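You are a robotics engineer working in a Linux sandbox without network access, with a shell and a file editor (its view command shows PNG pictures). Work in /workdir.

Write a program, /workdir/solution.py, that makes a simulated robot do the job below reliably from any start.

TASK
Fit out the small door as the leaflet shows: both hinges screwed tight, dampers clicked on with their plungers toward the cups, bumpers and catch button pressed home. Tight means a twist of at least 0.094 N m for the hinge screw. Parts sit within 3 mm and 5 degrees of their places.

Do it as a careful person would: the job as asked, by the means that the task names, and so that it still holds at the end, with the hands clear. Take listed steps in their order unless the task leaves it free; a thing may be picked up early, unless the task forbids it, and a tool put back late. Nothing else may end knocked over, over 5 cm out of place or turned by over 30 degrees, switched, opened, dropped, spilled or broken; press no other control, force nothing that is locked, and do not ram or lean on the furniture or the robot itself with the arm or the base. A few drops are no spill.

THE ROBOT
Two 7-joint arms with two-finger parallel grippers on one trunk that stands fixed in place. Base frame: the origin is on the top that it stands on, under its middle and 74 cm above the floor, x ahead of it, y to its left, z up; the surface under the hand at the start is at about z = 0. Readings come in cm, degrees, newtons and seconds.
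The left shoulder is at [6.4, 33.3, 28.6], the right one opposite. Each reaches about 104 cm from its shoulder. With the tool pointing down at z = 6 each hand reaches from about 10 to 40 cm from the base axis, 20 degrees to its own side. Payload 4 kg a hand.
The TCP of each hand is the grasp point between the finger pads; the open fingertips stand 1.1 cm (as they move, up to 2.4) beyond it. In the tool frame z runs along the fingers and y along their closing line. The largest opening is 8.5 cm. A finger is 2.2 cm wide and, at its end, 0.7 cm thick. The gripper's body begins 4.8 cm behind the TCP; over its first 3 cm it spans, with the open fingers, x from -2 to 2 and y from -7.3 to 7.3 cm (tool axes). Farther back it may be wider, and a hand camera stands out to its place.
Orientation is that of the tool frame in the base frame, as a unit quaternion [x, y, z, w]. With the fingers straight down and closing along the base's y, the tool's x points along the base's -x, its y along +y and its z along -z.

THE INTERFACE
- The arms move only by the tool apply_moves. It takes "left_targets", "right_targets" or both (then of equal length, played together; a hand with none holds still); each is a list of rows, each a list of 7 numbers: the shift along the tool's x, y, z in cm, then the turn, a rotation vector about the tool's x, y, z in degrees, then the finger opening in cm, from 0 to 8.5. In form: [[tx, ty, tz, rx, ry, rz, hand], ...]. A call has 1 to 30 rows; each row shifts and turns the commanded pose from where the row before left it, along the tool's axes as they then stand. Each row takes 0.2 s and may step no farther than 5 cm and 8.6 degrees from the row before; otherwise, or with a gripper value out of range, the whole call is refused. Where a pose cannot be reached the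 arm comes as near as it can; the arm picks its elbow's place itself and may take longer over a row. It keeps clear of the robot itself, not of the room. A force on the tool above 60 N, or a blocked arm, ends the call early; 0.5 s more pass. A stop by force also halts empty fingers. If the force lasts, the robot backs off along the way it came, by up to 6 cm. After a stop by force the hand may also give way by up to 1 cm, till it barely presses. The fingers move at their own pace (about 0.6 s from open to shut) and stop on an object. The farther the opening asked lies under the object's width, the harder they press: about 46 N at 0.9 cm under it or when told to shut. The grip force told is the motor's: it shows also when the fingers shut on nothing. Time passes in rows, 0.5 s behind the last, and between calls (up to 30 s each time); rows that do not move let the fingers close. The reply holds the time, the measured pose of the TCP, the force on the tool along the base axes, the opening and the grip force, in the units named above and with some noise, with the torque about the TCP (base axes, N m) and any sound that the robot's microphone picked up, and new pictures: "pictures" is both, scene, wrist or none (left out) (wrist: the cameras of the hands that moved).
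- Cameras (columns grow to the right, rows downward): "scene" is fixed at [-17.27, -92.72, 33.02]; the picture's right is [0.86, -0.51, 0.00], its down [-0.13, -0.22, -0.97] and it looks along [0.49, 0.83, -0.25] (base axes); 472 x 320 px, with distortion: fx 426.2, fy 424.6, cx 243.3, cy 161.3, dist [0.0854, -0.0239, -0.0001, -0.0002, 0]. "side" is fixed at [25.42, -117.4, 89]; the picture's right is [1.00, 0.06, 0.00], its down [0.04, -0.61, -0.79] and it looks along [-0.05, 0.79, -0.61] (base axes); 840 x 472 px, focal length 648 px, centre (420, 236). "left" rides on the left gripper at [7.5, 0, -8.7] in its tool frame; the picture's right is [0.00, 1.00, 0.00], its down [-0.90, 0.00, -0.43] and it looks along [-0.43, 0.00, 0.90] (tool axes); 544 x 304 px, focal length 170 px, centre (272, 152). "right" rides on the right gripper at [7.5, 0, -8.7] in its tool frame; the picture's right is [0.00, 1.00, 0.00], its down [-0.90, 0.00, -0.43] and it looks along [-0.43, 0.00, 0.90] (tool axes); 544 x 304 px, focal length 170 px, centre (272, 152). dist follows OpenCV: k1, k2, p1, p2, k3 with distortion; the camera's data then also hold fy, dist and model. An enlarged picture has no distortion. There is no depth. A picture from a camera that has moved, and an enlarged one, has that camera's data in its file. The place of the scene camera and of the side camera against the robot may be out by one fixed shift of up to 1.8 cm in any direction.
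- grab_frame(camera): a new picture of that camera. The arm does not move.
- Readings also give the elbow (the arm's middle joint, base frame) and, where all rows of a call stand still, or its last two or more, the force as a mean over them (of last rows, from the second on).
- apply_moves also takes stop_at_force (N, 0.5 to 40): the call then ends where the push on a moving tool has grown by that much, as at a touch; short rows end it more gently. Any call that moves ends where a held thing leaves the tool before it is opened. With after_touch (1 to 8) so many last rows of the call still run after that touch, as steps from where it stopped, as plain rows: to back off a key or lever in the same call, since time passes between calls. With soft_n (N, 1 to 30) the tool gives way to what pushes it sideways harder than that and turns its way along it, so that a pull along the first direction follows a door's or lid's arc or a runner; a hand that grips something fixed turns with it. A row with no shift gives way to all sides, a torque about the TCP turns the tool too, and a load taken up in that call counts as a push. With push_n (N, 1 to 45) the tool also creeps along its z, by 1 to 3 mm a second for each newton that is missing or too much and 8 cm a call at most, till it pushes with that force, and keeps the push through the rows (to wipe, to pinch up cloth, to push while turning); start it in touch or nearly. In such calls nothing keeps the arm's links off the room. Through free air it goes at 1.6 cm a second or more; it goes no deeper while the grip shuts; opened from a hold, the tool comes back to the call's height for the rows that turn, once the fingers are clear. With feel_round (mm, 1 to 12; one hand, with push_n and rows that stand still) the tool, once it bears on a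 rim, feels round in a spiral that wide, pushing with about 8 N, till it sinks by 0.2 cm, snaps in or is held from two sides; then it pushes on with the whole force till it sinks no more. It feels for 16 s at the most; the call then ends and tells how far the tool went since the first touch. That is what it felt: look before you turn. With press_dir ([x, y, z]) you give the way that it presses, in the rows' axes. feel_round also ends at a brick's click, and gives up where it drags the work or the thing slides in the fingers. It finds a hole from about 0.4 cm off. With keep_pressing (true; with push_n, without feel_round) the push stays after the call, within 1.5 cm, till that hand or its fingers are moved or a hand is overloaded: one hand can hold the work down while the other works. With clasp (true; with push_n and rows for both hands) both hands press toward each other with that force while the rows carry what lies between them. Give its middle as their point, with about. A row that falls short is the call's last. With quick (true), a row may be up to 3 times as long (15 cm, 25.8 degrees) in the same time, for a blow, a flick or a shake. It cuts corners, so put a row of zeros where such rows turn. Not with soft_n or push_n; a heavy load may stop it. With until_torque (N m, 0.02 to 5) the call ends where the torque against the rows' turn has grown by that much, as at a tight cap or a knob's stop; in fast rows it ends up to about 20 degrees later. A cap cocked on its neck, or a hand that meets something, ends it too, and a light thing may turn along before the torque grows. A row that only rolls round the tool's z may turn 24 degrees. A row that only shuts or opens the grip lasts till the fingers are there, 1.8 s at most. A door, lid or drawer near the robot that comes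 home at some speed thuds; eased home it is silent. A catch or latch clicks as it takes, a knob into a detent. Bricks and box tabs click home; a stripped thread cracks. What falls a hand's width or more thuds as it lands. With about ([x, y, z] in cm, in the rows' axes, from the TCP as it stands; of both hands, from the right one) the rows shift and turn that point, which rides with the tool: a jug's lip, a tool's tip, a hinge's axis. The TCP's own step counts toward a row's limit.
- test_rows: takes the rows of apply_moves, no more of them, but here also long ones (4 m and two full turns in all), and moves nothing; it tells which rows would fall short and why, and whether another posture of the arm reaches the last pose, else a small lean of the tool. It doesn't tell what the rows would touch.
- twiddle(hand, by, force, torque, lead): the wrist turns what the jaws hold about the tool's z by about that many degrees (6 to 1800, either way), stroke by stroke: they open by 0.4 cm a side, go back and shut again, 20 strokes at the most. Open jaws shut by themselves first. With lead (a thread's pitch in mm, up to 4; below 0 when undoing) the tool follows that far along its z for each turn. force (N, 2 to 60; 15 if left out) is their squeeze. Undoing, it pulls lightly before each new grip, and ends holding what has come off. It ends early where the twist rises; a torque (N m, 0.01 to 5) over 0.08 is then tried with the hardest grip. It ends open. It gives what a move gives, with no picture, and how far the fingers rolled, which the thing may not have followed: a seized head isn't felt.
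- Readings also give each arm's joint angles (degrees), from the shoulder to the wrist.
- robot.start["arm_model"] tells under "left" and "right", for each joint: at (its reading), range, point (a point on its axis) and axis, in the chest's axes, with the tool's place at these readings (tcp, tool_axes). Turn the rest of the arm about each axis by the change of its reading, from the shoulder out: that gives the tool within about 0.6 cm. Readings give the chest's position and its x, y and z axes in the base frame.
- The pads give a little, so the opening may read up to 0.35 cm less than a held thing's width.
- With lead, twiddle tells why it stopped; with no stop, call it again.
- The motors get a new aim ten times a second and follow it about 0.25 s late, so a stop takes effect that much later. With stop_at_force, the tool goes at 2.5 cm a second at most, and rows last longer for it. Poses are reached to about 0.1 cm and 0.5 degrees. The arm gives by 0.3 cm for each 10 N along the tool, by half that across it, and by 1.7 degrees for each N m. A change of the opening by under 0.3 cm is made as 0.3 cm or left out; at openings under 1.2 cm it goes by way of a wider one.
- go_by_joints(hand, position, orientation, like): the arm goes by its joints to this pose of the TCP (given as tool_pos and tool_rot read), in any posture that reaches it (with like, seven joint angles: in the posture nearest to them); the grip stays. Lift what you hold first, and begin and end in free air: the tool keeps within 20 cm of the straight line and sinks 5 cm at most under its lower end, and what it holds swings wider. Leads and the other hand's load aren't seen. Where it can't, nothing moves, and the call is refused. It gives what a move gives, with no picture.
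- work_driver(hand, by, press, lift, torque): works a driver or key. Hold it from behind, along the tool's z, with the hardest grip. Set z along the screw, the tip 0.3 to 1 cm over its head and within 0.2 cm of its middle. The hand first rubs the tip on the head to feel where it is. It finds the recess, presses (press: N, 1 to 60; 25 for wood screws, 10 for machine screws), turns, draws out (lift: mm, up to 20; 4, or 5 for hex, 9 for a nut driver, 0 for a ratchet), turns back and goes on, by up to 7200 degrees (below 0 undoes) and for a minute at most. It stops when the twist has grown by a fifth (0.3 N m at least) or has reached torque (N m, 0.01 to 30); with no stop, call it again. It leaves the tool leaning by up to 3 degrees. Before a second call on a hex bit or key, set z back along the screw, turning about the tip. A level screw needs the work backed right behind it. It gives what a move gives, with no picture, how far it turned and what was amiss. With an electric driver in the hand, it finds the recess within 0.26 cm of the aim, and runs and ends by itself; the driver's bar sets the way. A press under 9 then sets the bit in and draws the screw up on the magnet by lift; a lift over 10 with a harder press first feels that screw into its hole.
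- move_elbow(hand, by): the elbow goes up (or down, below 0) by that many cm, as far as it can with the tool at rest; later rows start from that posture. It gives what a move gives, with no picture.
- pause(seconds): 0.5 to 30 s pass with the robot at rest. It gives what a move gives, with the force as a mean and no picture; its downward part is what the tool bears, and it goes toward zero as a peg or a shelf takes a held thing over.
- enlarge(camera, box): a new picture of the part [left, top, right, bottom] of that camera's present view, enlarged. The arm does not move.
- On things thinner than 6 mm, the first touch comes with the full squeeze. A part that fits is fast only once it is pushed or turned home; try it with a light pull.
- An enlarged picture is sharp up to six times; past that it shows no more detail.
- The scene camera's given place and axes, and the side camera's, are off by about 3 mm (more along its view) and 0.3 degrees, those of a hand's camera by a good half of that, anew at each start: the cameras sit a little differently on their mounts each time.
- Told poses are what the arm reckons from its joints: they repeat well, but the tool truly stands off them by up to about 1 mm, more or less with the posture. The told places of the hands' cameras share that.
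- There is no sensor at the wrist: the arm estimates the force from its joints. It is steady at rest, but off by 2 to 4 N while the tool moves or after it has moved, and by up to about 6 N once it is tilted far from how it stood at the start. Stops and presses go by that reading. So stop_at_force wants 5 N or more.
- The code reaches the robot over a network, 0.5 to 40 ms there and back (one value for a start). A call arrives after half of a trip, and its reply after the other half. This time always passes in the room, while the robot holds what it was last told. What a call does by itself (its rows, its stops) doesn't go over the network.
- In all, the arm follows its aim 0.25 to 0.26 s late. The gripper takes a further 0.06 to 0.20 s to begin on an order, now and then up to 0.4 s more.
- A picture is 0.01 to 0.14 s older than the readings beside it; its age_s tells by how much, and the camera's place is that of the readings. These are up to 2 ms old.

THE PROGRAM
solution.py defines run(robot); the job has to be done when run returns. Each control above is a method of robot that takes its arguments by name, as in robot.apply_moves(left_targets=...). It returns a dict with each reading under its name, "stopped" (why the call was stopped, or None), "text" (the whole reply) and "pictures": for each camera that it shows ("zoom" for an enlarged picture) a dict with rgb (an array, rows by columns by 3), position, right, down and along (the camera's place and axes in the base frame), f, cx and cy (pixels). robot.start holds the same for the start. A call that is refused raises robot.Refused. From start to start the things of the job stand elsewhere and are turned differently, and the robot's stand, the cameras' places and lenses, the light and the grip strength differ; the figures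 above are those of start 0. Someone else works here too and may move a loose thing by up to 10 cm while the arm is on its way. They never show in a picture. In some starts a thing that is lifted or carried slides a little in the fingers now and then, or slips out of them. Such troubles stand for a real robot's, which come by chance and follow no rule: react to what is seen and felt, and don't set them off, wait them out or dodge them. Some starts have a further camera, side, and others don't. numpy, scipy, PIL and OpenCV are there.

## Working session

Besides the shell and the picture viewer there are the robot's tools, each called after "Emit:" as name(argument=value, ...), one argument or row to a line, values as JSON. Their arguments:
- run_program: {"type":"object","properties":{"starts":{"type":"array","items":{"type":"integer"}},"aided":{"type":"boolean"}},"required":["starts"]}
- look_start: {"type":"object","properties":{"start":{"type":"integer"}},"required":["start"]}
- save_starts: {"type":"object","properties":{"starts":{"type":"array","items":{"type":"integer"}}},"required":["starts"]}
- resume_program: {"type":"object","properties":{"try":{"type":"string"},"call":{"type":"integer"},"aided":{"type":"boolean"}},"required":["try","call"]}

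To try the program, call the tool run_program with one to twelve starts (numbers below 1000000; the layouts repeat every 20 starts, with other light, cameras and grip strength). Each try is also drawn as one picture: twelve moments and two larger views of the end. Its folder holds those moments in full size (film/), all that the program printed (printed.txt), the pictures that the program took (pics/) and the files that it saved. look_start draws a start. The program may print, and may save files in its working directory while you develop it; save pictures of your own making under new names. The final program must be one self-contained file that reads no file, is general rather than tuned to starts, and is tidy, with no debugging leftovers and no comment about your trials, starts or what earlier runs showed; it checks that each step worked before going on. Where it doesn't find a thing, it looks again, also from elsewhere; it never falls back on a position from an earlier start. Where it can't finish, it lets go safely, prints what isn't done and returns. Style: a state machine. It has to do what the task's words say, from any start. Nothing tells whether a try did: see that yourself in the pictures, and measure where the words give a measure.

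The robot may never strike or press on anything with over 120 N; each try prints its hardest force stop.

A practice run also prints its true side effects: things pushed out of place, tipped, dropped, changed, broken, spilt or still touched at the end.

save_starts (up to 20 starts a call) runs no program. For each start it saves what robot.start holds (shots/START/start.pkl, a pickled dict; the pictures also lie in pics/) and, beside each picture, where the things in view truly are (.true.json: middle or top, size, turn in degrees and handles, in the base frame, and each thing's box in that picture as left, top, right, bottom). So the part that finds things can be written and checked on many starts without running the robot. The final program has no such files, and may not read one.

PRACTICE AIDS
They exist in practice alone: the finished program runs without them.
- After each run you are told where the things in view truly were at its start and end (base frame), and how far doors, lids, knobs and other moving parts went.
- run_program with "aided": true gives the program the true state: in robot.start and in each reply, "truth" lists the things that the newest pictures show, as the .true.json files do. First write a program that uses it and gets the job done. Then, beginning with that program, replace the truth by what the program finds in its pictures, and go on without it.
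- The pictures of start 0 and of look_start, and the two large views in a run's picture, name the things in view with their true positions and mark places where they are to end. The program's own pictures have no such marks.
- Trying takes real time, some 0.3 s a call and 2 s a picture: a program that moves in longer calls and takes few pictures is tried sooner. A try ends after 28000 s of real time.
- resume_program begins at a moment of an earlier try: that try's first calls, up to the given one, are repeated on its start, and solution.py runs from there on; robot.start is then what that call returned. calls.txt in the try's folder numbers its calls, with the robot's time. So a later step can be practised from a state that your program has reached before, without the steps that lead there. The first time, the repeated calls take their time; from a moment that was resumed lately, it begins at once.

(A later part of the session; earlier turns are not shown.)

Emit:
run_program(
  starts=[17,13],
)

```text
start 17: the program ran to its end; ended at 551 s after 460 calls; force stops 0; side effects: dr screw4 is still touched; picture: runs/030_start17/film.png
truly, at the start (base frame, cm): small door middle [31.3, -9.5, 1.0], turned -93.0 degrees; soft-close hinge middle [36.6, 25.3, 2.4], turned -101.0 degrees; soft-close hinge middle [35.0, 17.0, 2.4], turned -101.0 degrees; clip-on damper middle [26.7, 27.1, 3.7], turned -101.0 degrees; clip-on damper middle [25.2, 18.9, 3.7], turned -101.0 degrees; hinge screw middle [16.7, -34.5, 0.3], turned -96.0 degrees; hinge screw middle [23.3, -37.3, 2.3], turned -91.0 degrees; hinge screw middle [23.2, -41.3, 2.3], turned -91.0 degrees; hinge screw middle [23.7, -51.5, 0.3], turned -149.0 degrees; push-in bumper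 middle [27.2, -29.9, 0.6], turned 97.0 degrees; push-in bumper middle [28.5, -39.3, 2.3], turned -91.0 degrees; catch button middle [28.5, -44.3, 2.3], turned -91.0 degrees; electric cross screwdriver middle [42.7, -35.7, 15.9], turned -86.0 degrees; cross screwdriver middle [43.4, -44.2, 10.1], turned -86.0 degrees; way bar (green end pushed in: it drives in; red: o middle [42.2, -35.7, 10.8], slid to 0.5 (shut -0.5, open 0.5); electric cross screwdriver shaft middle [42.8, -35.6, 5.5], turned to 0.0 degrees (shut 0.0, open 360.0)
truly, at the end (base frame, cm): small door middle [31.2, -9.5, 1.0], turned -93.0 degrees; soft-close hinge middle [19.1, -17.4, 2.1], turned -93.0 degrees; soft-close hinge middle [20.0, -0.5, 2.1], turned -92.0 degrees; clip-on damper middle [26.7, 27.1, 3.7], turned -101.0 degrees; clip-on damper middle [25.2, 18.9, 3.7], turned -101.0 degrees; hinge screw middle [16.7, -34.5, 0.3], turned -96.0 degrees; hinge screw middle [23.4, -3.0, 2.8], turned -175.0 degrees; hinge screw middle [23.7, 1.8, 2.8], turned -34.0 degrees; hinge screw middle [23.7, -51.4, 2.4], turned -97.0 degrees; push-in bumper middle [27.2, -29.9, 0.6], turned 97.0 degrees; push-in bumper middle [28.6, -39.4, 2.3], turned -91.0 degrees; catch button middle [28.5, -44.4, 2.3], turned -91.0 degrees; screw board middle [25.8, -39.3, 1.1], turned -91.0 degrees; cross screwdriver middle [43.4, -44.2, 10.1], turned -86.0 degrees; tool block middle [43.1, -39.8, 3.5], turned -86.0 degrees; electric cross screwdriver shaft middle [42.8, -35.6, 5.5], turned to 0.0 degrees (shut 0.0, open 360.0)
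truly, parts that move: way bar (green end pushed in: it drives in; red: o slides from -5 (shut) to 5 (open) mm: 5 at the start, 5 to 5 on the way, 5 at the end; electric cross screwdriver shaft turns from 0 (shut) to 360 (open) degrees: 0 at the start, 0 to 0 on the way, 0 at the end
pass over: the hands find no place to meet
pass over: the hands find no place to meet
set down: there is no room to put the screw down
set down: there is no room to put the screw down
set down: there is no room to put the screw down
Not done: screw 3, screw 4, screw 1, screw 2, damper 1, damper 2, bumper 1, bumper 2, catch button 1

start 13: the program ran to its end; ended at 1185 s after 919 calls; force stops 2, the hardest at 66 N; side effects: fit tools power is still touched; picture: runs/030_start13/film.png
truly, at the start (base frame, cm): small door middle [32.6, 5.6, 1.0], turned -93.0 degrees; soft-close hinge middle [31.2, 36.0, 2.4], turned -89.0 degrees; soft-close hinge middle [31.3, 27.6, 2.4], turned -89.0 degrees; clip-on damper middle [21.1, 35.9, 3.7], turned -89.0 degrees; clip-on damper middle [21.3, 27.5, 3.7], turned -89.0 degrees; hinge screw middle [18.5, -20.5, 2.3], turned -90.0 degrees; hinge screw middle [18.6, -36.1, 0.3], turned -110.0 degrees; hinge screw middle [13.1, -27.9, 0.3], turned -48.0 degrees; push-in bumper middle [23.8, -17.5, 2.3], turned -90.0 degrees; push-in bumper middle [23.8, -22.5, 2.3], turned -90.0 degrees; catch button middle [15.8, -13.1, 0.6], turned -45.0 degrees; electric cross screwdriver middle [37.0, -22.0, 15.9], turned -99.0 degrees; way bar (green end pushed in: it drives in; red: o middle [36.6, -21.9, 10.8], slid to 0.5 (shut -0.5, open 0.5); cross screwdriver middle [35.8, -30.4, 10.1], turned -99.0 degrees; electric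 cross screwdriver shaft middle [37.1, -21.9, 5.5], turned to 0.0 degrees (shut 0.0, open 360.0); door leaflet middle [56.6, 7.6, 13.3], turned -90.0 degrees
truly, at the end (base frame, cm): small door middle [32.5, 5.6, 1.0], turned -93.0 degrees; soft-close hinge middle [21.4, 14.8, 2.2], turned -94.0 degrees; soft-close hinge middle [20.5, -2.2, 2.2], turned -93.0 degrees; clip-on damper middle [21.1, 35.9, 3.7], turned -89.0 degrees; clip-on damper middle [21.3, 27.5, 3.7], turned -89.0 degrees; push-in bumper middle [23.8, -17.5, 2.3], turned -90.0 degrees; push-in bumper middle [23.8, -22.5, 2.3], turned -90.0 degrees; catch button middle [15.8, -13.1, 0.6], turned -45.0 degrees; electric cross screwdriver middle [23.4, -4.8, 20.7], turned 0.0 degrees; way bar (green end pushed in: it drives in; red: o middle [23.8, -5.3, 15.6], slid to 0.5 (shut -0.5, open 0.5); electric cross screwdriver shaft middle [24.2, -4.9, 10.3], turned to -18558.1 degrees (shut 0.0, open 360.0); screw board middle [21.0, -22.5, 1.1], turned -90.0 degrees; cross screwdriver middle [35.7, -32.6, 10.1], turned -101.0 degrees; tool block middle [36.5, -28.2, 3.5], turned -100.0 degrees; door leaflet middle [56.6, 7.6, 13.3], turned -90.0 degrees; hinge board middle [27.6, 31.8, 1.7], turned -89.0 degrees
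truly, parts that move: way bar (green end pushed in: it drives in; red: o slides from -5 (shut) to 5 (open) mm: 5 at the start, 5 to 5 on the way, 5 at the end; electric cross screwdriver shaft turns from 0 (shut) to 360 (open) degrees: 0 at the start, -18558.1 to 0 on the way, -18558.1 at the end
pass over: the right arm was held up on its way
pass over: the right arm was held up on its way
pass over: the right arm was held up on its way
drive: screw 1 is not tight
drive: screw 4 is not tight
Not done: screw 4, damper 1, damper 2, bumper 1, bumper 2, catch button 1
```

```bash
cd /workdir && sed -n '/STATE PICK screw 3/,$p' runs/030_start17/log.txt | cut -c1-200 | head -12; echo; W=260 tools/lg 030_start13 | grep -n "TROUBLE\|HELD\|stopped\|SHORT\|STATE PASS" | head -24; W=300 tools/lg 030_start13 | sed -n '/TAKE_DRIVER/,$p' | grep -v fit_seated
```

```text
[418 511s] STATE PICK screw 3 cpu 27
[418 511s]  > pick (right screw80@[ 23.71 -50.96   0.5 ]y-94.8t80.0 Pw0.5c-0.1) lean [-0.  0.  0.] yaw -95 spare [2.]
[423 521s]  = refit (screw80@[ 23.71 -50.96   0.5 ]y-94.8t80.0 v0423 .) -> 0.90
[431 528s]    feel right [ 23.64 -52.64   2.42] -> 0.01 | (7,-3,-8;1) (5,1,-6;1) (5,-2,4;3) (5,-2,17;8) (-3,6,-2;2)
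[433 529s]    grip right 0.36 [-0.2 -0.6  1.1]
[434 531s]    lifted gap 0.36
[434 531s] STATE PASS_OVER screw 3 cpu 29
[435 532s]   way right [ 23.64 -52.64   4.49] -> [ 32.9  -10.38  12.12] [25.56 19.52 -0.  ] -111 None 0.1s
[436 533s]   way right [ 23.64 -52.64   4.49] -> [ 33.75 -10.52  10.92] [40.85 44.94 -0.  ] -92 None 0.1s
[437 533s]   way right [ 23.64 -52.64   4.49] -> [32.9   1.62 12.12] [25.56 19.52 -0.  ] -111 None 0.1s
[438 534s]   way right [ 23.64 -52.64   4.49] -> [ 33.77 -10.49  11.39] [32.4  48.89 -0.  ] -100 None 0.1s
[439 535s]   way right [ 23.64 -52.64   4.49] -> [ 33.79 -10.45  10.45] [49.51 41.95 -0.  ] -83 None 0.1s

79:[423 486s] SHORT [ 12.87 -28.01 4.73] -> [31.55 -1.32 6.08] [-2.55 19.68 0. ] -172.54982343820885 [ 72. 58.3 -3.7 64.7 -18.8 61.5 -71.7] 13 left hand would fall short: row 3, 4 (row 3: the arm would meet the other arm; short by 1.1 cm and 0.0 degrees; another 
88:[460 523s] STATE PASS_OVER screw 3
89:[468 538s] stopped apply_moves stopped in row 15 (right hand): the force on the tool passed its limit at 60 N (the readings are from after the stop); the commanded pose is now the measured one
90:[468 538s] HELD right [ 26. -56.01 32.96] -> [ 35.21 -13.78 13.96] at [ 36.02 -13.21 18.78] [4.92 4.02] stopped in row 15 (right hand): the force on the tool passed its limit at 60 N (the readings are from after the stop); the commanded pose is now the measure
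91:[468 538s] TROUBLE the right arm was held up on its way
92:[468 538s] STATE PASS_OVER screw 3
93:[470 541s] HELD right [ 36.02 -13.21 18.78] -> [ 26. -56. 33.] at [ 25.65 -56.37 32.38] [0.8 1.18] None [-31.4 0.2 19.2 103.3 -0.3 77.6 5.5] [ 0.9 -1.9 -0.3]
94:[470 541s] TROUBLE the right arm was held up on its way
104:[507 578s] STATE PASS_OVER screw 3
105:[512 587s] stopped apply_moves stopped in row 15 (right hand): the force on the tool passed its limit at 66 N (the readings are from after the stop); the commanded pose is now the measured one
106:[512 587s] HELD right [ 25.65 -56.37 32.38] -> [ 35.23 -13.78 13.95] at [ 35.97 -13.09 17.82] [4. 5.45] stopped in row 15 (right hand): the force on the tool passed its limit at 66 N (the readings are from after the stop); the commanded pose is now the measure
107:[512 587s] TROUBLE the right arm was held up on its way
108:[512 587s] STATE PASS_OVER screw 3
149:[720 797s] STATE PASS_OVER screw 4
176:[840 991s] stopped work_driver the bit has found no recess
177:[840 991s] driver [24.85 17.77 22.1 ] F [ 0.7 -2.5 -4.9] gap 4.2 ['stops so far: 2, the hardest at 66 N', 'turned: 0.0', 'stopped: the bit has found no recess']
178:[843 995s] TROUBLE screw 1 is not tight
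184:[858 1028s] stopped work_driver the twist has grown
186:[858 1028s] driver [24.32 17.21 21.96] F [ 0.1 -1.4 -7.2] gap 4.2 ['heard: click', 'stops so far: 2, the hardest at 66 N', 'turned: 0.0', 'stopped: the twist has grown']
192:[876 1063s] stopped work_driver the twist has grown
194:[876 1063s] driver [24.25 12.21 21.96] F [-1.1 -1.3 -6.6] gap 4.2 ['heard: click', 'stops so far: 2, the hardest at 66 N', 'turned: 0.0', 'stopped: the twist has grown']
200:[894 1100s] stopped work_driver the twist has grown
202:[894 1100s] driver [23.68 0.1 21.99] F [ 1.9 -2.7 -7.7] gap 4.2 ['heard: click', 'stops so far: 2, the hardest at 66 N', 'turned: 0.0', 'stopped: the twist has grown']
208:[913 1182s] stopped work_driver the bit has left its recess
[807 881s] STATE TAKE_DRIVER screw 1
[807 881s] > pick (right screwdriver@[ 36.8 -22.4 22.6]y171.1t0.0 Fw4.2c0.0) lean [ 0. -0. 0.] yaw 171 spare [0.75]
[815 895s] = refit (screwdriver@[ 36.8 -22.4 22.6]y171.1t0.0 v0815 .) -> 0.68
[822 903s] feel right [ 37.9 -24.48 20.3 ] -> None | (1,5,4;-1) (-1,4,9;-1) (-0,-1,4;-2) (2,2,8;-2)
[824 906s] grip right 4.28 [ 1.1 -0.4 -1.8]
[825 910s] lifted gap 4.28
[825 910s] STATE DRIVE screw 1
[832 915s] = find_bit (v0832 [ 0.08 0.03 19.8 ]) -> [-0.82 0.01 19.8 ]
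[832 915s] = fit_standing (. [25.13 17.1 3.35]y0.0t0.0 v0832) -> ([25.07 17.09 3.35]y0.1t0.0 0.25)
[839 920s] feel right [25.07 17.09 24.02] -> None | (4,4,4;-4) (5,-3,1;-4) (-7,1,7;-5) (5,-0,3;-4) (1,3,2;-4)
[840 991s] stopped work_driver the bit has found no recess
[840 991s] driver [24.85 17.77 22.1 ] F [ 0.7 -2.5 -4.9] gap 4.2 ['stops so far: 2, the hardest at 66 N', 'turned: 0.0', 'stopped: the bit has found no recess']
[843 995s] TROUBLE screw 1 is not tight
[843 995s] STATE DRIVE screw 1
[850 997s] = find_bit (v0850 [-0.82 0.01 19.78]) -> [-0.86 -0.09 19.78]
[850 997s] = fit_standing (. [25.06 17.09 2.38]y0.0t0.0 v0850) -> ([24.91 17. 2.38]y-0.1t0.0 0.26)
[857 1002s] feel right [24.91 17. 23.05] -> 0.37 | (-3,-3,-8;-5) (-2,-2,6;-5) (-2,-4,1;-4) (-1,4,17;0) (-1,2,-2;-3)
[858 1028s] stopped work_driver the twist has grown
[858 1028s] heard: click
[858 1028s] driver [24.32 17.21 21.96] F [ 0.1 -1.4 -7.2] gap 4.2 ['heard: click', 'stops so far: 2, the hardest at 66 N', 'turned: 0.0', 'stopped: the twist has grown']
[861 1032s] STATE DRIVE screw 2
[868 1035s] = find_bit (v0868 [-0.86 -0.09 19.78]) -> [-0.5 -0.15 19.78]
[868 1035s] = fit_standing (. [24.72 12.31 3.35]y0.0t0.0 v0868) -> ([24.81 12.29 3.35]y-0.0t0.0 0.22)
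[875 1039s] feel right [24.81 12.29 24.02] -> None | (-1,4,-1;-4) (-1,-9,3;-3) (0,2,0;-3) (1,-1,-0;-4) (0,-1,6;-4)
[876 1063s] stopped work_driver the twist has grown
[876 1063s] heard: click
[876 1063s] driver [24.25 12.21 21.96] F [-1.1 -1.3 -6.6] gap 4.2 ['heard: click', 'stops so far: 2, the hardest at 66 N', 'turned: 0.0', 'stopped: the twist has grown']
[879 1067s] STATE DRIVE screw 3
[886 1070s] = find_bit (v0886 [-0.5 -0.15 19.79]) -> [-0.5 -0.07 19.79]
[886 1070s] = fit_standing (. [24.15 0.14 3.35]y0.0t0.0 v0886) -> ([24.17 0.13 3.35]y0.0t0.0 0.21)
[893 1075s] feel right [24.17 0.13 24.02] -> None | (-4,6,2;-3) (-4,3,2;-3) (8,-1,1;-3) (3,3,7;-2) (4,1,7;-2)
[894 1100s] stopped work_driver the twist has grown
[894 1100s] heard: click
[894 1100s] driver [23.68 0.1 21.99] F [ 1.9 -2.7 -7.7] gap 4.2 ['heard: click', 'stops so far: 2, the hardest at 66 N', 'turned: 0.0', 'stopped: the twist has grown']
[897 1103s] STATE DRIVE screw 4
[904 1106s] = find_bit (v0904 [-0.5 -0.07 19.79]) -> [-1.2 -0.13 19.79]
[904 1106s] = fit_standing (. [23.91 -4.66 3.35]y0.0t0.0 v0904) -> ([23.92 -4.68 3.35]y0.0t0.0 0.20)
[912 1111s] feel right [23.92 -4.68 24.02] -> None | (4,-6,-4;-5) (2,-4,6;-4) (-3,2,7;-5) (-6,2,-2;-5) (4,2,6;-5)
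[913 1182s] stopped work_driver the bit has left its recess
[913 1182s] driver [23.25 -4.62 21.94] F [ 0.5 -1.3 -4.3] gap 4.2 ['stops so far: 2, the hardest at 66 N', 'turned: 0.0', 'stopped: the bit has left its recess']
[916 1185s] TROUBLE screw 4 is not tight
```

```bash
cd /workdir && ls && wc -l src/*.py && cat tools/mk && cat tools/e15.py && ls runs | tail -20
```

```text
pics
runs
shots
solution.py
src
start0
tools
view
   145 src/a_core.py
   221 src/b_arm.py
   177 src/c_shapes.py
   169 src/d_eye.py
    96 src/e_door.py
   132 src/f_fit.py
   170 src/g_find.py
   110 src/h_pegs.py
   148 src/h_things.py
   274 src/i_room.py
   110 src/j_survey.py
    80 src/j_track.py
   177 src/k_handle.py
   179 src/l_fit.py
    60 src/l_screw.py
   156 src/m_job.py
  2404 total
#!/bin/sh
cd /workdir; cat src/[a-z]_*.py tools/dbg.py "$@" > solution.py; python3 -m pyflakes solution.py 2>/dev/null | grep -v "imported but\|redefinition" | head; python3 -c "import ast;ast.parse(open('/workdir/solution.py').read())"
_f3 = Arm.feel
def _feel3(self, pose, beyond, *a, **k):
    r = _f3(self, pose, beyond, *a, **k)
    if isinstance(self.held, Part) and self.grasp.use == FIT and beyond < 0.3:
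        v = self.look(self.goal.at(self.load.pose.at((0,0,-1.2))), 1.5); log('  view', v.name, self.pose.pos)
    return r
Arm.feel = _feel3
def run(robot):
    STOP[0] = lambda job, state: sum(job.failures.values()) >= 5
    Job(Counted(robot)).run()
022_start57
022_start59
023_start44
024_start40
024_start54
024_start55
025_start0
025_start1
025_start17
026_start13
026_start17
026_start3
027_start13
027_start17
027_start3
028_start17
028_start3
029_start17
030_start13
030_start17
```

```bash
cd /workdir && cat src/a_core.py src/b_arm.py
```

```text
"""Fits out the small door: hinges, screws, dampers, bumpers and catch button.

Lengths are in cm, angles in degrees and forces in N, all in the base frame unless said otherwise.
"""
import heapq
from collections import Counter
from copy import copy
from enum import Enum, auto
from functools import cached_property, lru_cache
from itertools import chain, groupby, islice, product

import cv2
import numpy as np
from scipy import ndimage
from scipy.optimize import least_squares
from scipy.spatial import ConvexHull
from scipy.spatial.transform import Rotation

# ----------------------------------------------------------------------------- geometry

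UP = np.array([0.0, 0.0, 1.0])
DOWN = np.diag([-1.0, 1.0, -1.0])      # fingers straight down, closing along y


def unit(v):
    v = np.asarray(v, float)
    return v / np.maximum(np.linalg.norm(v, axis=-1, keepdims=True), 1e-9)


def turn(axis, degrees):
    """The matrix of a turn about a unit axis."""
    x, y, z = axis
    k = np.array([[0.0, -z, y], [z, 0.0, -x], [-y, x, 0.0]])
    a = np.radians(degrees)
    return np.eye(3) + np.sin(a) * k + (1.0 - np.cos(a)) * (k @ k)


def rot_x(degrees):
    return turn((1.0, 0.0, 0.0), degrees)


def rot_y(degrees):
    return turn((0.0, 1.0, 0.0), degrees)


def rot_z(degrees):
    return turn((0.0, 0.0, 1.0), degrees)


def from_vector(v):
    return turn(unit(v), np.linalg.norm(v))


def to_vector(rot):
    return np.degrees(cv2.Rodrigues(np.ascontiguousarray(rot))[0].ravel())


def swing(a, b):
    """The rotation vector of the shortest turn that takes direction a to b."""
    c = np.array([a[1] * b[2] - a[2] * b[1], a[2] * b[0] - a[0] * b[2], a[0] * b[1] - a[1] * b[0]])
    return unit(c) * np.degrees(np.arctan2(np.linalg.norm(c), np.dot(a, b)))


def wrap(degrees):
    return (degrees + 180.0) % 360.0 - 180.0


def heading(v):
    return float(np.degrees(np.arctan2(v[1], v[0])))


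def level(degrees):
    """The level unit vector with this heading."""
    return rot_z(degrees)[:, 0]


def aim(yaw, pitch=0.0):
    """A tool orientation: the camera looks toward yaw, the fingers lean that way by pitch."""
    return rot_z(yaw) @ rot_y(-pitch) @ DOWN


class Pose:
    """A place and an orientation."""

    def __init__(self, pos, rot=np.eye(3)):
        self.pos, self.rot = np.array(pos, float), np.array(rot, float)

    def __matmul__(self, other):
        return Pose(self.at(other.pos), self.rot @ other.rot)

    def inverse(self):
        return Pose(-self.rot.T @ self.pos, self.rot.T)

    def at(self, local):
        return np.asarray(local, float) @ self.rot.T + self.pos

    def local(self, points):
        return (np.asarray(points, float) - self.pos) @ self.rot

    def shifted(self, shift):
        return Pose(self.pos + shift, self.rot)

    def raised(self, height):
        return self.shifted(height * UP)

    def backed(self, distance):
        return self.shifted(-distance * self.rot[:, 2])

    def nudged(self, shift=(0.0, 0.0, 0.0), turned=(0.0, 0.0, 0.0)):
        """Shifted, and turned about its own origin, in the base's axes."""
        return Pose(self.pos + shift, from_vector(turned) @ self.rot)

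    @property
    def yaw(self):
        return heading(self.rot[:, 0])


def lean_and_yaw(rot):
    """A tool orientation as a lean (a rotation vector) and the yaw that it would have upright."""
    lean = swing(-UP, rot[:, 2])
    return lean, heading(-(from_vector(-lean) @ rot)[:, 0])


def between(a, b, extra_turns=0, stride=4.0, twist=7.5):
    """Tool poses from a (left out) to b: place, lean and yaw each change evenly."""
    (lean_a, yaw_a), (lean_b, yaw_b) = lean_and_yaw(a.rot), lean_and_yaw(b.rot)
    yaw = wrap(yaw_b - yaw_a) + 360.0 * extra_turns
    angle = np.hypot(yaw, np.linalg.norm(lean_b - lean_a)) + 0.3 * np.linalg.norm(lean_b - lean_a)
    angle += abs(yaw) * 0.1 * min(1.0, np.linalg.norm(lean_b - lean_a) / 30.0)
    count = int(np.ceil(max(np.linalg.norm(b.pos - a.pos) / stride, angle / twist, 1e-6)))
    return [Pose(a.pos + s * (b.pos - a.pos),
                 from_vector(lean_a + s * (lean_b - lean_a)) @ aim(yaw_a + s * yaw))
            for s in np.arange(1, count + 1) / count]


class Failed(Exception):
    """A step did not work."""


class Lost(Failed):
    """A thing is gone from where it was, near some place."""

    def __init__(self, thing, near, how):
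        super().__init__(f"the {thing.name} {how}")
        self.thing, self.near = thing, near


# ----------------------------------------------------------------------------- arms

class Kinematics:
    """The joints of one arm, to foresee what it can reach and which way its wrist must roll."""

    def __init__(self, model, chest):
        self.rest = np.array(model["at"])
        self.low, self.high = np.array(model["range"]).T
        self.points = chest.at(model["point"])
        self.axes = np.array([unit(chest.rot @ a) for a in model["axis"]])
        axes = Rotation.from_matrix(np.array(model["tool_axes"]).T).as_matrix()
        self.tool = chest @ Pose(model["tcp"], axes)
        self.shoulder = np.r_[self.points[0, :2], self.points[1, 2]]
        self.wrist_length = np.linalg.norm(self.points[5] - self.tool.pos)
        self.senses = np.where(np.arange(7) % 2, 1.0, -np.sign(self.axes[0, 2]))
        self.upper_arm, self.forearm = np.linalg.norm(np.diff(self.points[[1, 3, 5]], axis=0), axis=1)

    def forward(self, joints):
        """The tool's pose and the Jacobian (cm and degrees, per degree)."""
        rot, shift = np.eye(3), np.zeros(3)
        points, axes = np.empty((7, 3)), np.empty((7, 3))
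        for i in range(7):
            points[i], axes[i] = rot @ self.points[i] + shift, rot @ self.axes[i]
            rot = rot @ turn(self.axes[i], joints[i] - self.rest[i])
            shift = points[i] - rot @ self.points[i]
        tool = Pose(shift, rot) @ self.tool
        return tool, np.vstack([np.radians(np.cross(axes, tool.pos - points)).T, axes.T])

    def follow(self, joints, poses, rounds=2):
        """The joints after tracking poses with the least motion, and the least room to a limit."""
        joints, room = np.array(joints, float), np.inf
        for pose in poses:
            for _ in range(rounds):
                tool, jac = self.forward(joints)
                error = np.r_[pose.pos - tool.pos, to_vector(pose.rot @ tool.rot.T)]
                step = jac.T @ np.linalg.solve(jac @ jac.T + 1e-3 * np.eye(6), error)
                joints += step * min(1.0, 40.0 / (np.abs(step).max() + 1e-9))
            room = min(room, np.min(joints - self.low), np.min(self.high - joints), 25.0 - np.abs(step).max())
        return joints, room

    def posture(self, poses):
        """The joints (with the wrist plain, and flipped over), the wrists and the elbows
        that take the tool to some poses with the elbow raised."""
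        pos, rot = np.array([pose.pos for pose in poses]), np.array([pose.rot for pose in poses])
        wrist = pos - self.wrist_length * rot[:, :, 2]
        length, way = np.linalg.norm(wrist - self.shoulder, axis=1), unit(wrist - self.shoulder)
        side = unit(np.cross(UP, way))
        along = (self.upper_arm ** 2 - self.forearm ** 2 + length ** 2) / (2.0 * length)
        out = np.sqrt(np.maximum(self.upper_arm ** 2 - along ** 2, 0.0))
        elbow = self.shoulder + along[:, None] * way + out[:, None] * np.cross(way, side)
        upper, fore = unit(elbow - self.shoulder), unit(wrist - elbow)
        pivot = unit(np.cross(fore, rot[:, :, 2]))
        pivot *= np.sign(np.sum(pivot * side, axis=1))[:, None]

        def angle(a, b, axis):
            return np.degrees(np.arctan2(np.sum(np.cross(a, b) * axis, axis=1), np.sum(a * b, axis=1)))

        joints = [angle(side, np.array([0.0, 1.0, 0.0]), UP), angle(UP, upper, side), 0.0 * length,
                  angle(upper, fore, side), angle(side, pivot, fore), angle(fore, rot[:, :, 2], pivot),
                  angle(-pivot, rot[:, :, 1], rot[:, :, 2])]
        plain = np.column_stack(joints) * self.senses
        return np.array([plain, wrap(plain * (1, 1, 1, 1, 1, -1, 1) + (0, 0, 0, 0, 180, 0, 180))]), wrist, elbow

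    @staticmethod
    def easy(joints):
        return np.all(np.abs(joints) < (150.0, 120.0, 90.0, 141.5, 163.0, 110.0, 163.0), axis=-1) & (joints[..., 3] > 25.0)

    def comfortable(self, joints):
        """Whether the wrist's joints have room left for fine work."""
        return np.all(np.abs(joints[4:]) < self.high[4:] - (8.0, 4.0, 8.0))

    def reaches(self, poses):
        """Which poses are within easy reach."""
        joints, wrist, _ = self.posture(poses)
        return self.easy(joints).any(0) & (np.linalg.norm((wrist - self.shoulder)[:, :2], axis=1) > 16.0)

    def lead(self, joints, a, b):
        """The poses from a to b with the wrist rolling the way that its limit allows,
        and the joints at their end; None where there is no such way."""
        wanted = min(4.0, np.min(np.minimum(joints - self.low, self.high - joints)) - 1.0)
        for extra in (0, -1, 1):
            poses = between(a, b, extra)
            if len(poses) < 50:
                end, room = self.follow(joints, poses)
                if room > wanted:
                    return poses, end
        return None


class Arm:
    """One arm with its newest readings and the pose that it was last told to take."""

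    def __init__(self, robot, name):
        self.robot, self.name = robot, name
        start = robot.start
        chest = Pose(start["chest position"], np.array(start["chest axes"]).T)
        self.kin = Kinematics(start["arm_model"][name], chest)
        self.reply = start
        self.opening = 8.5
        self.goal, self.free_moves = self.pose, 5
        self.touch, self.snapped = None, False      # where it was last held up, and whether something snapped on the way

    def reading(self, key):
        return np.array(self.reply[f"{self.name}_{key}"], float)

    @property
    def pose(self):
        return Pose(self.reading("tool_pos"), Rotation.from_quat(self.reading("tool_rot")).as_matrix())

    @property
    def gap(self):
        return float(self.reading("finger_gap"))

    @property
    def force(self):
        return self.reading("ft_force")

    @property
    def joints(self):
        return self.reading("joint angles")

    def heard(self, word):
        return word in self.reply["text"].lower()

    def take(self, reply):
        """Takes the reply of a call that left the commanded pose unknown."""
        self.reply = reply
        self.goal, self.free_moves = self.pose, 0
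        return reply

    def off(self, pose):
        """How far the tool is from a pose, as distance and angle."""
        step = self.pose.inverse() @ pose
        return np.linalg.norm(step.pos), np.linalg.norm(to_vector(step.rot))

    def rows(self, poses):
        rows, last = [], self.goal
        for pose in poses:
            step = last.inverse() @ pose
            rows.append([*map(float, step.pos), *map(float, to_vector(step.rot)), self.opening])
            last = pose
        return rows

    def play(self, poses, **options):
        """Moves through poses; tells whether the last one was reached unhindered."""
        for first in range(0, len(poses), 30):
            part = poses[first:first + 30]
            self.reply = self.robot.apply_moves(**{f"{self.name}_targets": self.rows(part)}, **options)
            distance, angle = self.off(part[-1])
            if self.reply["stopped"] or "push_n" in options or distance > 0.8 or angle > 3.0:
                self.take(self.reply)
                return False
            self.goal = part[-1]
        return True

    def line(self, pose, stride=4.0, **options):
        return self.play(between(self.goal, pose, 0, stride), **options)

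    def fly(self, poses, **options):
        """A move in free air. The joints stick a little, so only the mean error is taken out."""
        if not self.play(poses, **options):
            return False
        self.free_moves += 1
        error = self.goal.inverse() @ self.pose
        share = 1.0 / min(self.free_moves + 1, 8)
        self.goal = self.goal @ Pose(share * error.pos, from_vector(share * to_vector(error.rot)))
        return True

    def feel(self, pose, beyond, way=-UP, firm=0.26, step=0.15):
        """Goes along a way in small steps, to a pose and so far beyond it, till something holds
        the tool up. Tells how far short of the pose that was, or None where nothing did."""
        ahead, free, self.snapped = (pose.pos - self.goal.pos) @ way, self.force @ way, False
        for left in np.linspace(ahead, -beyond, int(np.ceil((ahead + beyond) / step - 0.1)) + 1)[1:]:
            error = self.pose.pos - self.goal.pos
            if left > 0.0 and error @ way > -0.14:
                self.goal = self.goal.shifted(0.5 * (error - way * (error @ way)))
            moved = self.play([pose.shifted(-left * way)])
            lag = (self.goal.pos - self.pose.pos) @ way
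            self.snapped |= self.heard("snap")
            if not moved or lag + 0.02 * (free - self.force @ way) > firm:
                self.touch = self.pose
                self.play([self.goal.shifted(-(lag + 0.02) * way)])
                return (pose.pos - self.touch.pos) @ way
        return None

    def press(self, forces):
        """Presses straight down with one force after another; tells whether something snapped home."""
        for force in forces:
            self.hold_still(8, push_n=force, press_dir=(-UP @ self.goal.rot).tolist())
            if self.heard("snap"):
                return True
        return False

    def hold_still(self, count=1, **options):
        return self.play([self.goal] * count, **options)

    def rest(self, seconds=0.5):
        self.reply = self.robot.pause(seconds=seconds)

    def grip(self, opening):
        self.opening = float(opening)
        self.hold_still()
        return self.gap

    def would_reach(self, poses):
        """Asks the robot whether it can follow poses."""
        some = [poses[round(k)] for k in np.linspace(0, len(poses) - 1, min(len(poses), 30))]
        return "short" not in self.robot.test_rows(**{f"{self.name}_targets": self.rows(some)})["text"]

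    def swing_to(self, pose, joints):
        """Goes to a pose by the joints; tells whether it could."""
        try:
            self.reply = self.robot.go_by_joints(
                hand=self.name, position=pose.pos.tolist(), like=joints.tolist(),
                orientation=Rotation.from_matrix(pose.rot).as_quat().tolist())
        except self.robot.Refused:
            return False
        self.take(self.reply)
        return self.off(pose)[0] < 1.0
```

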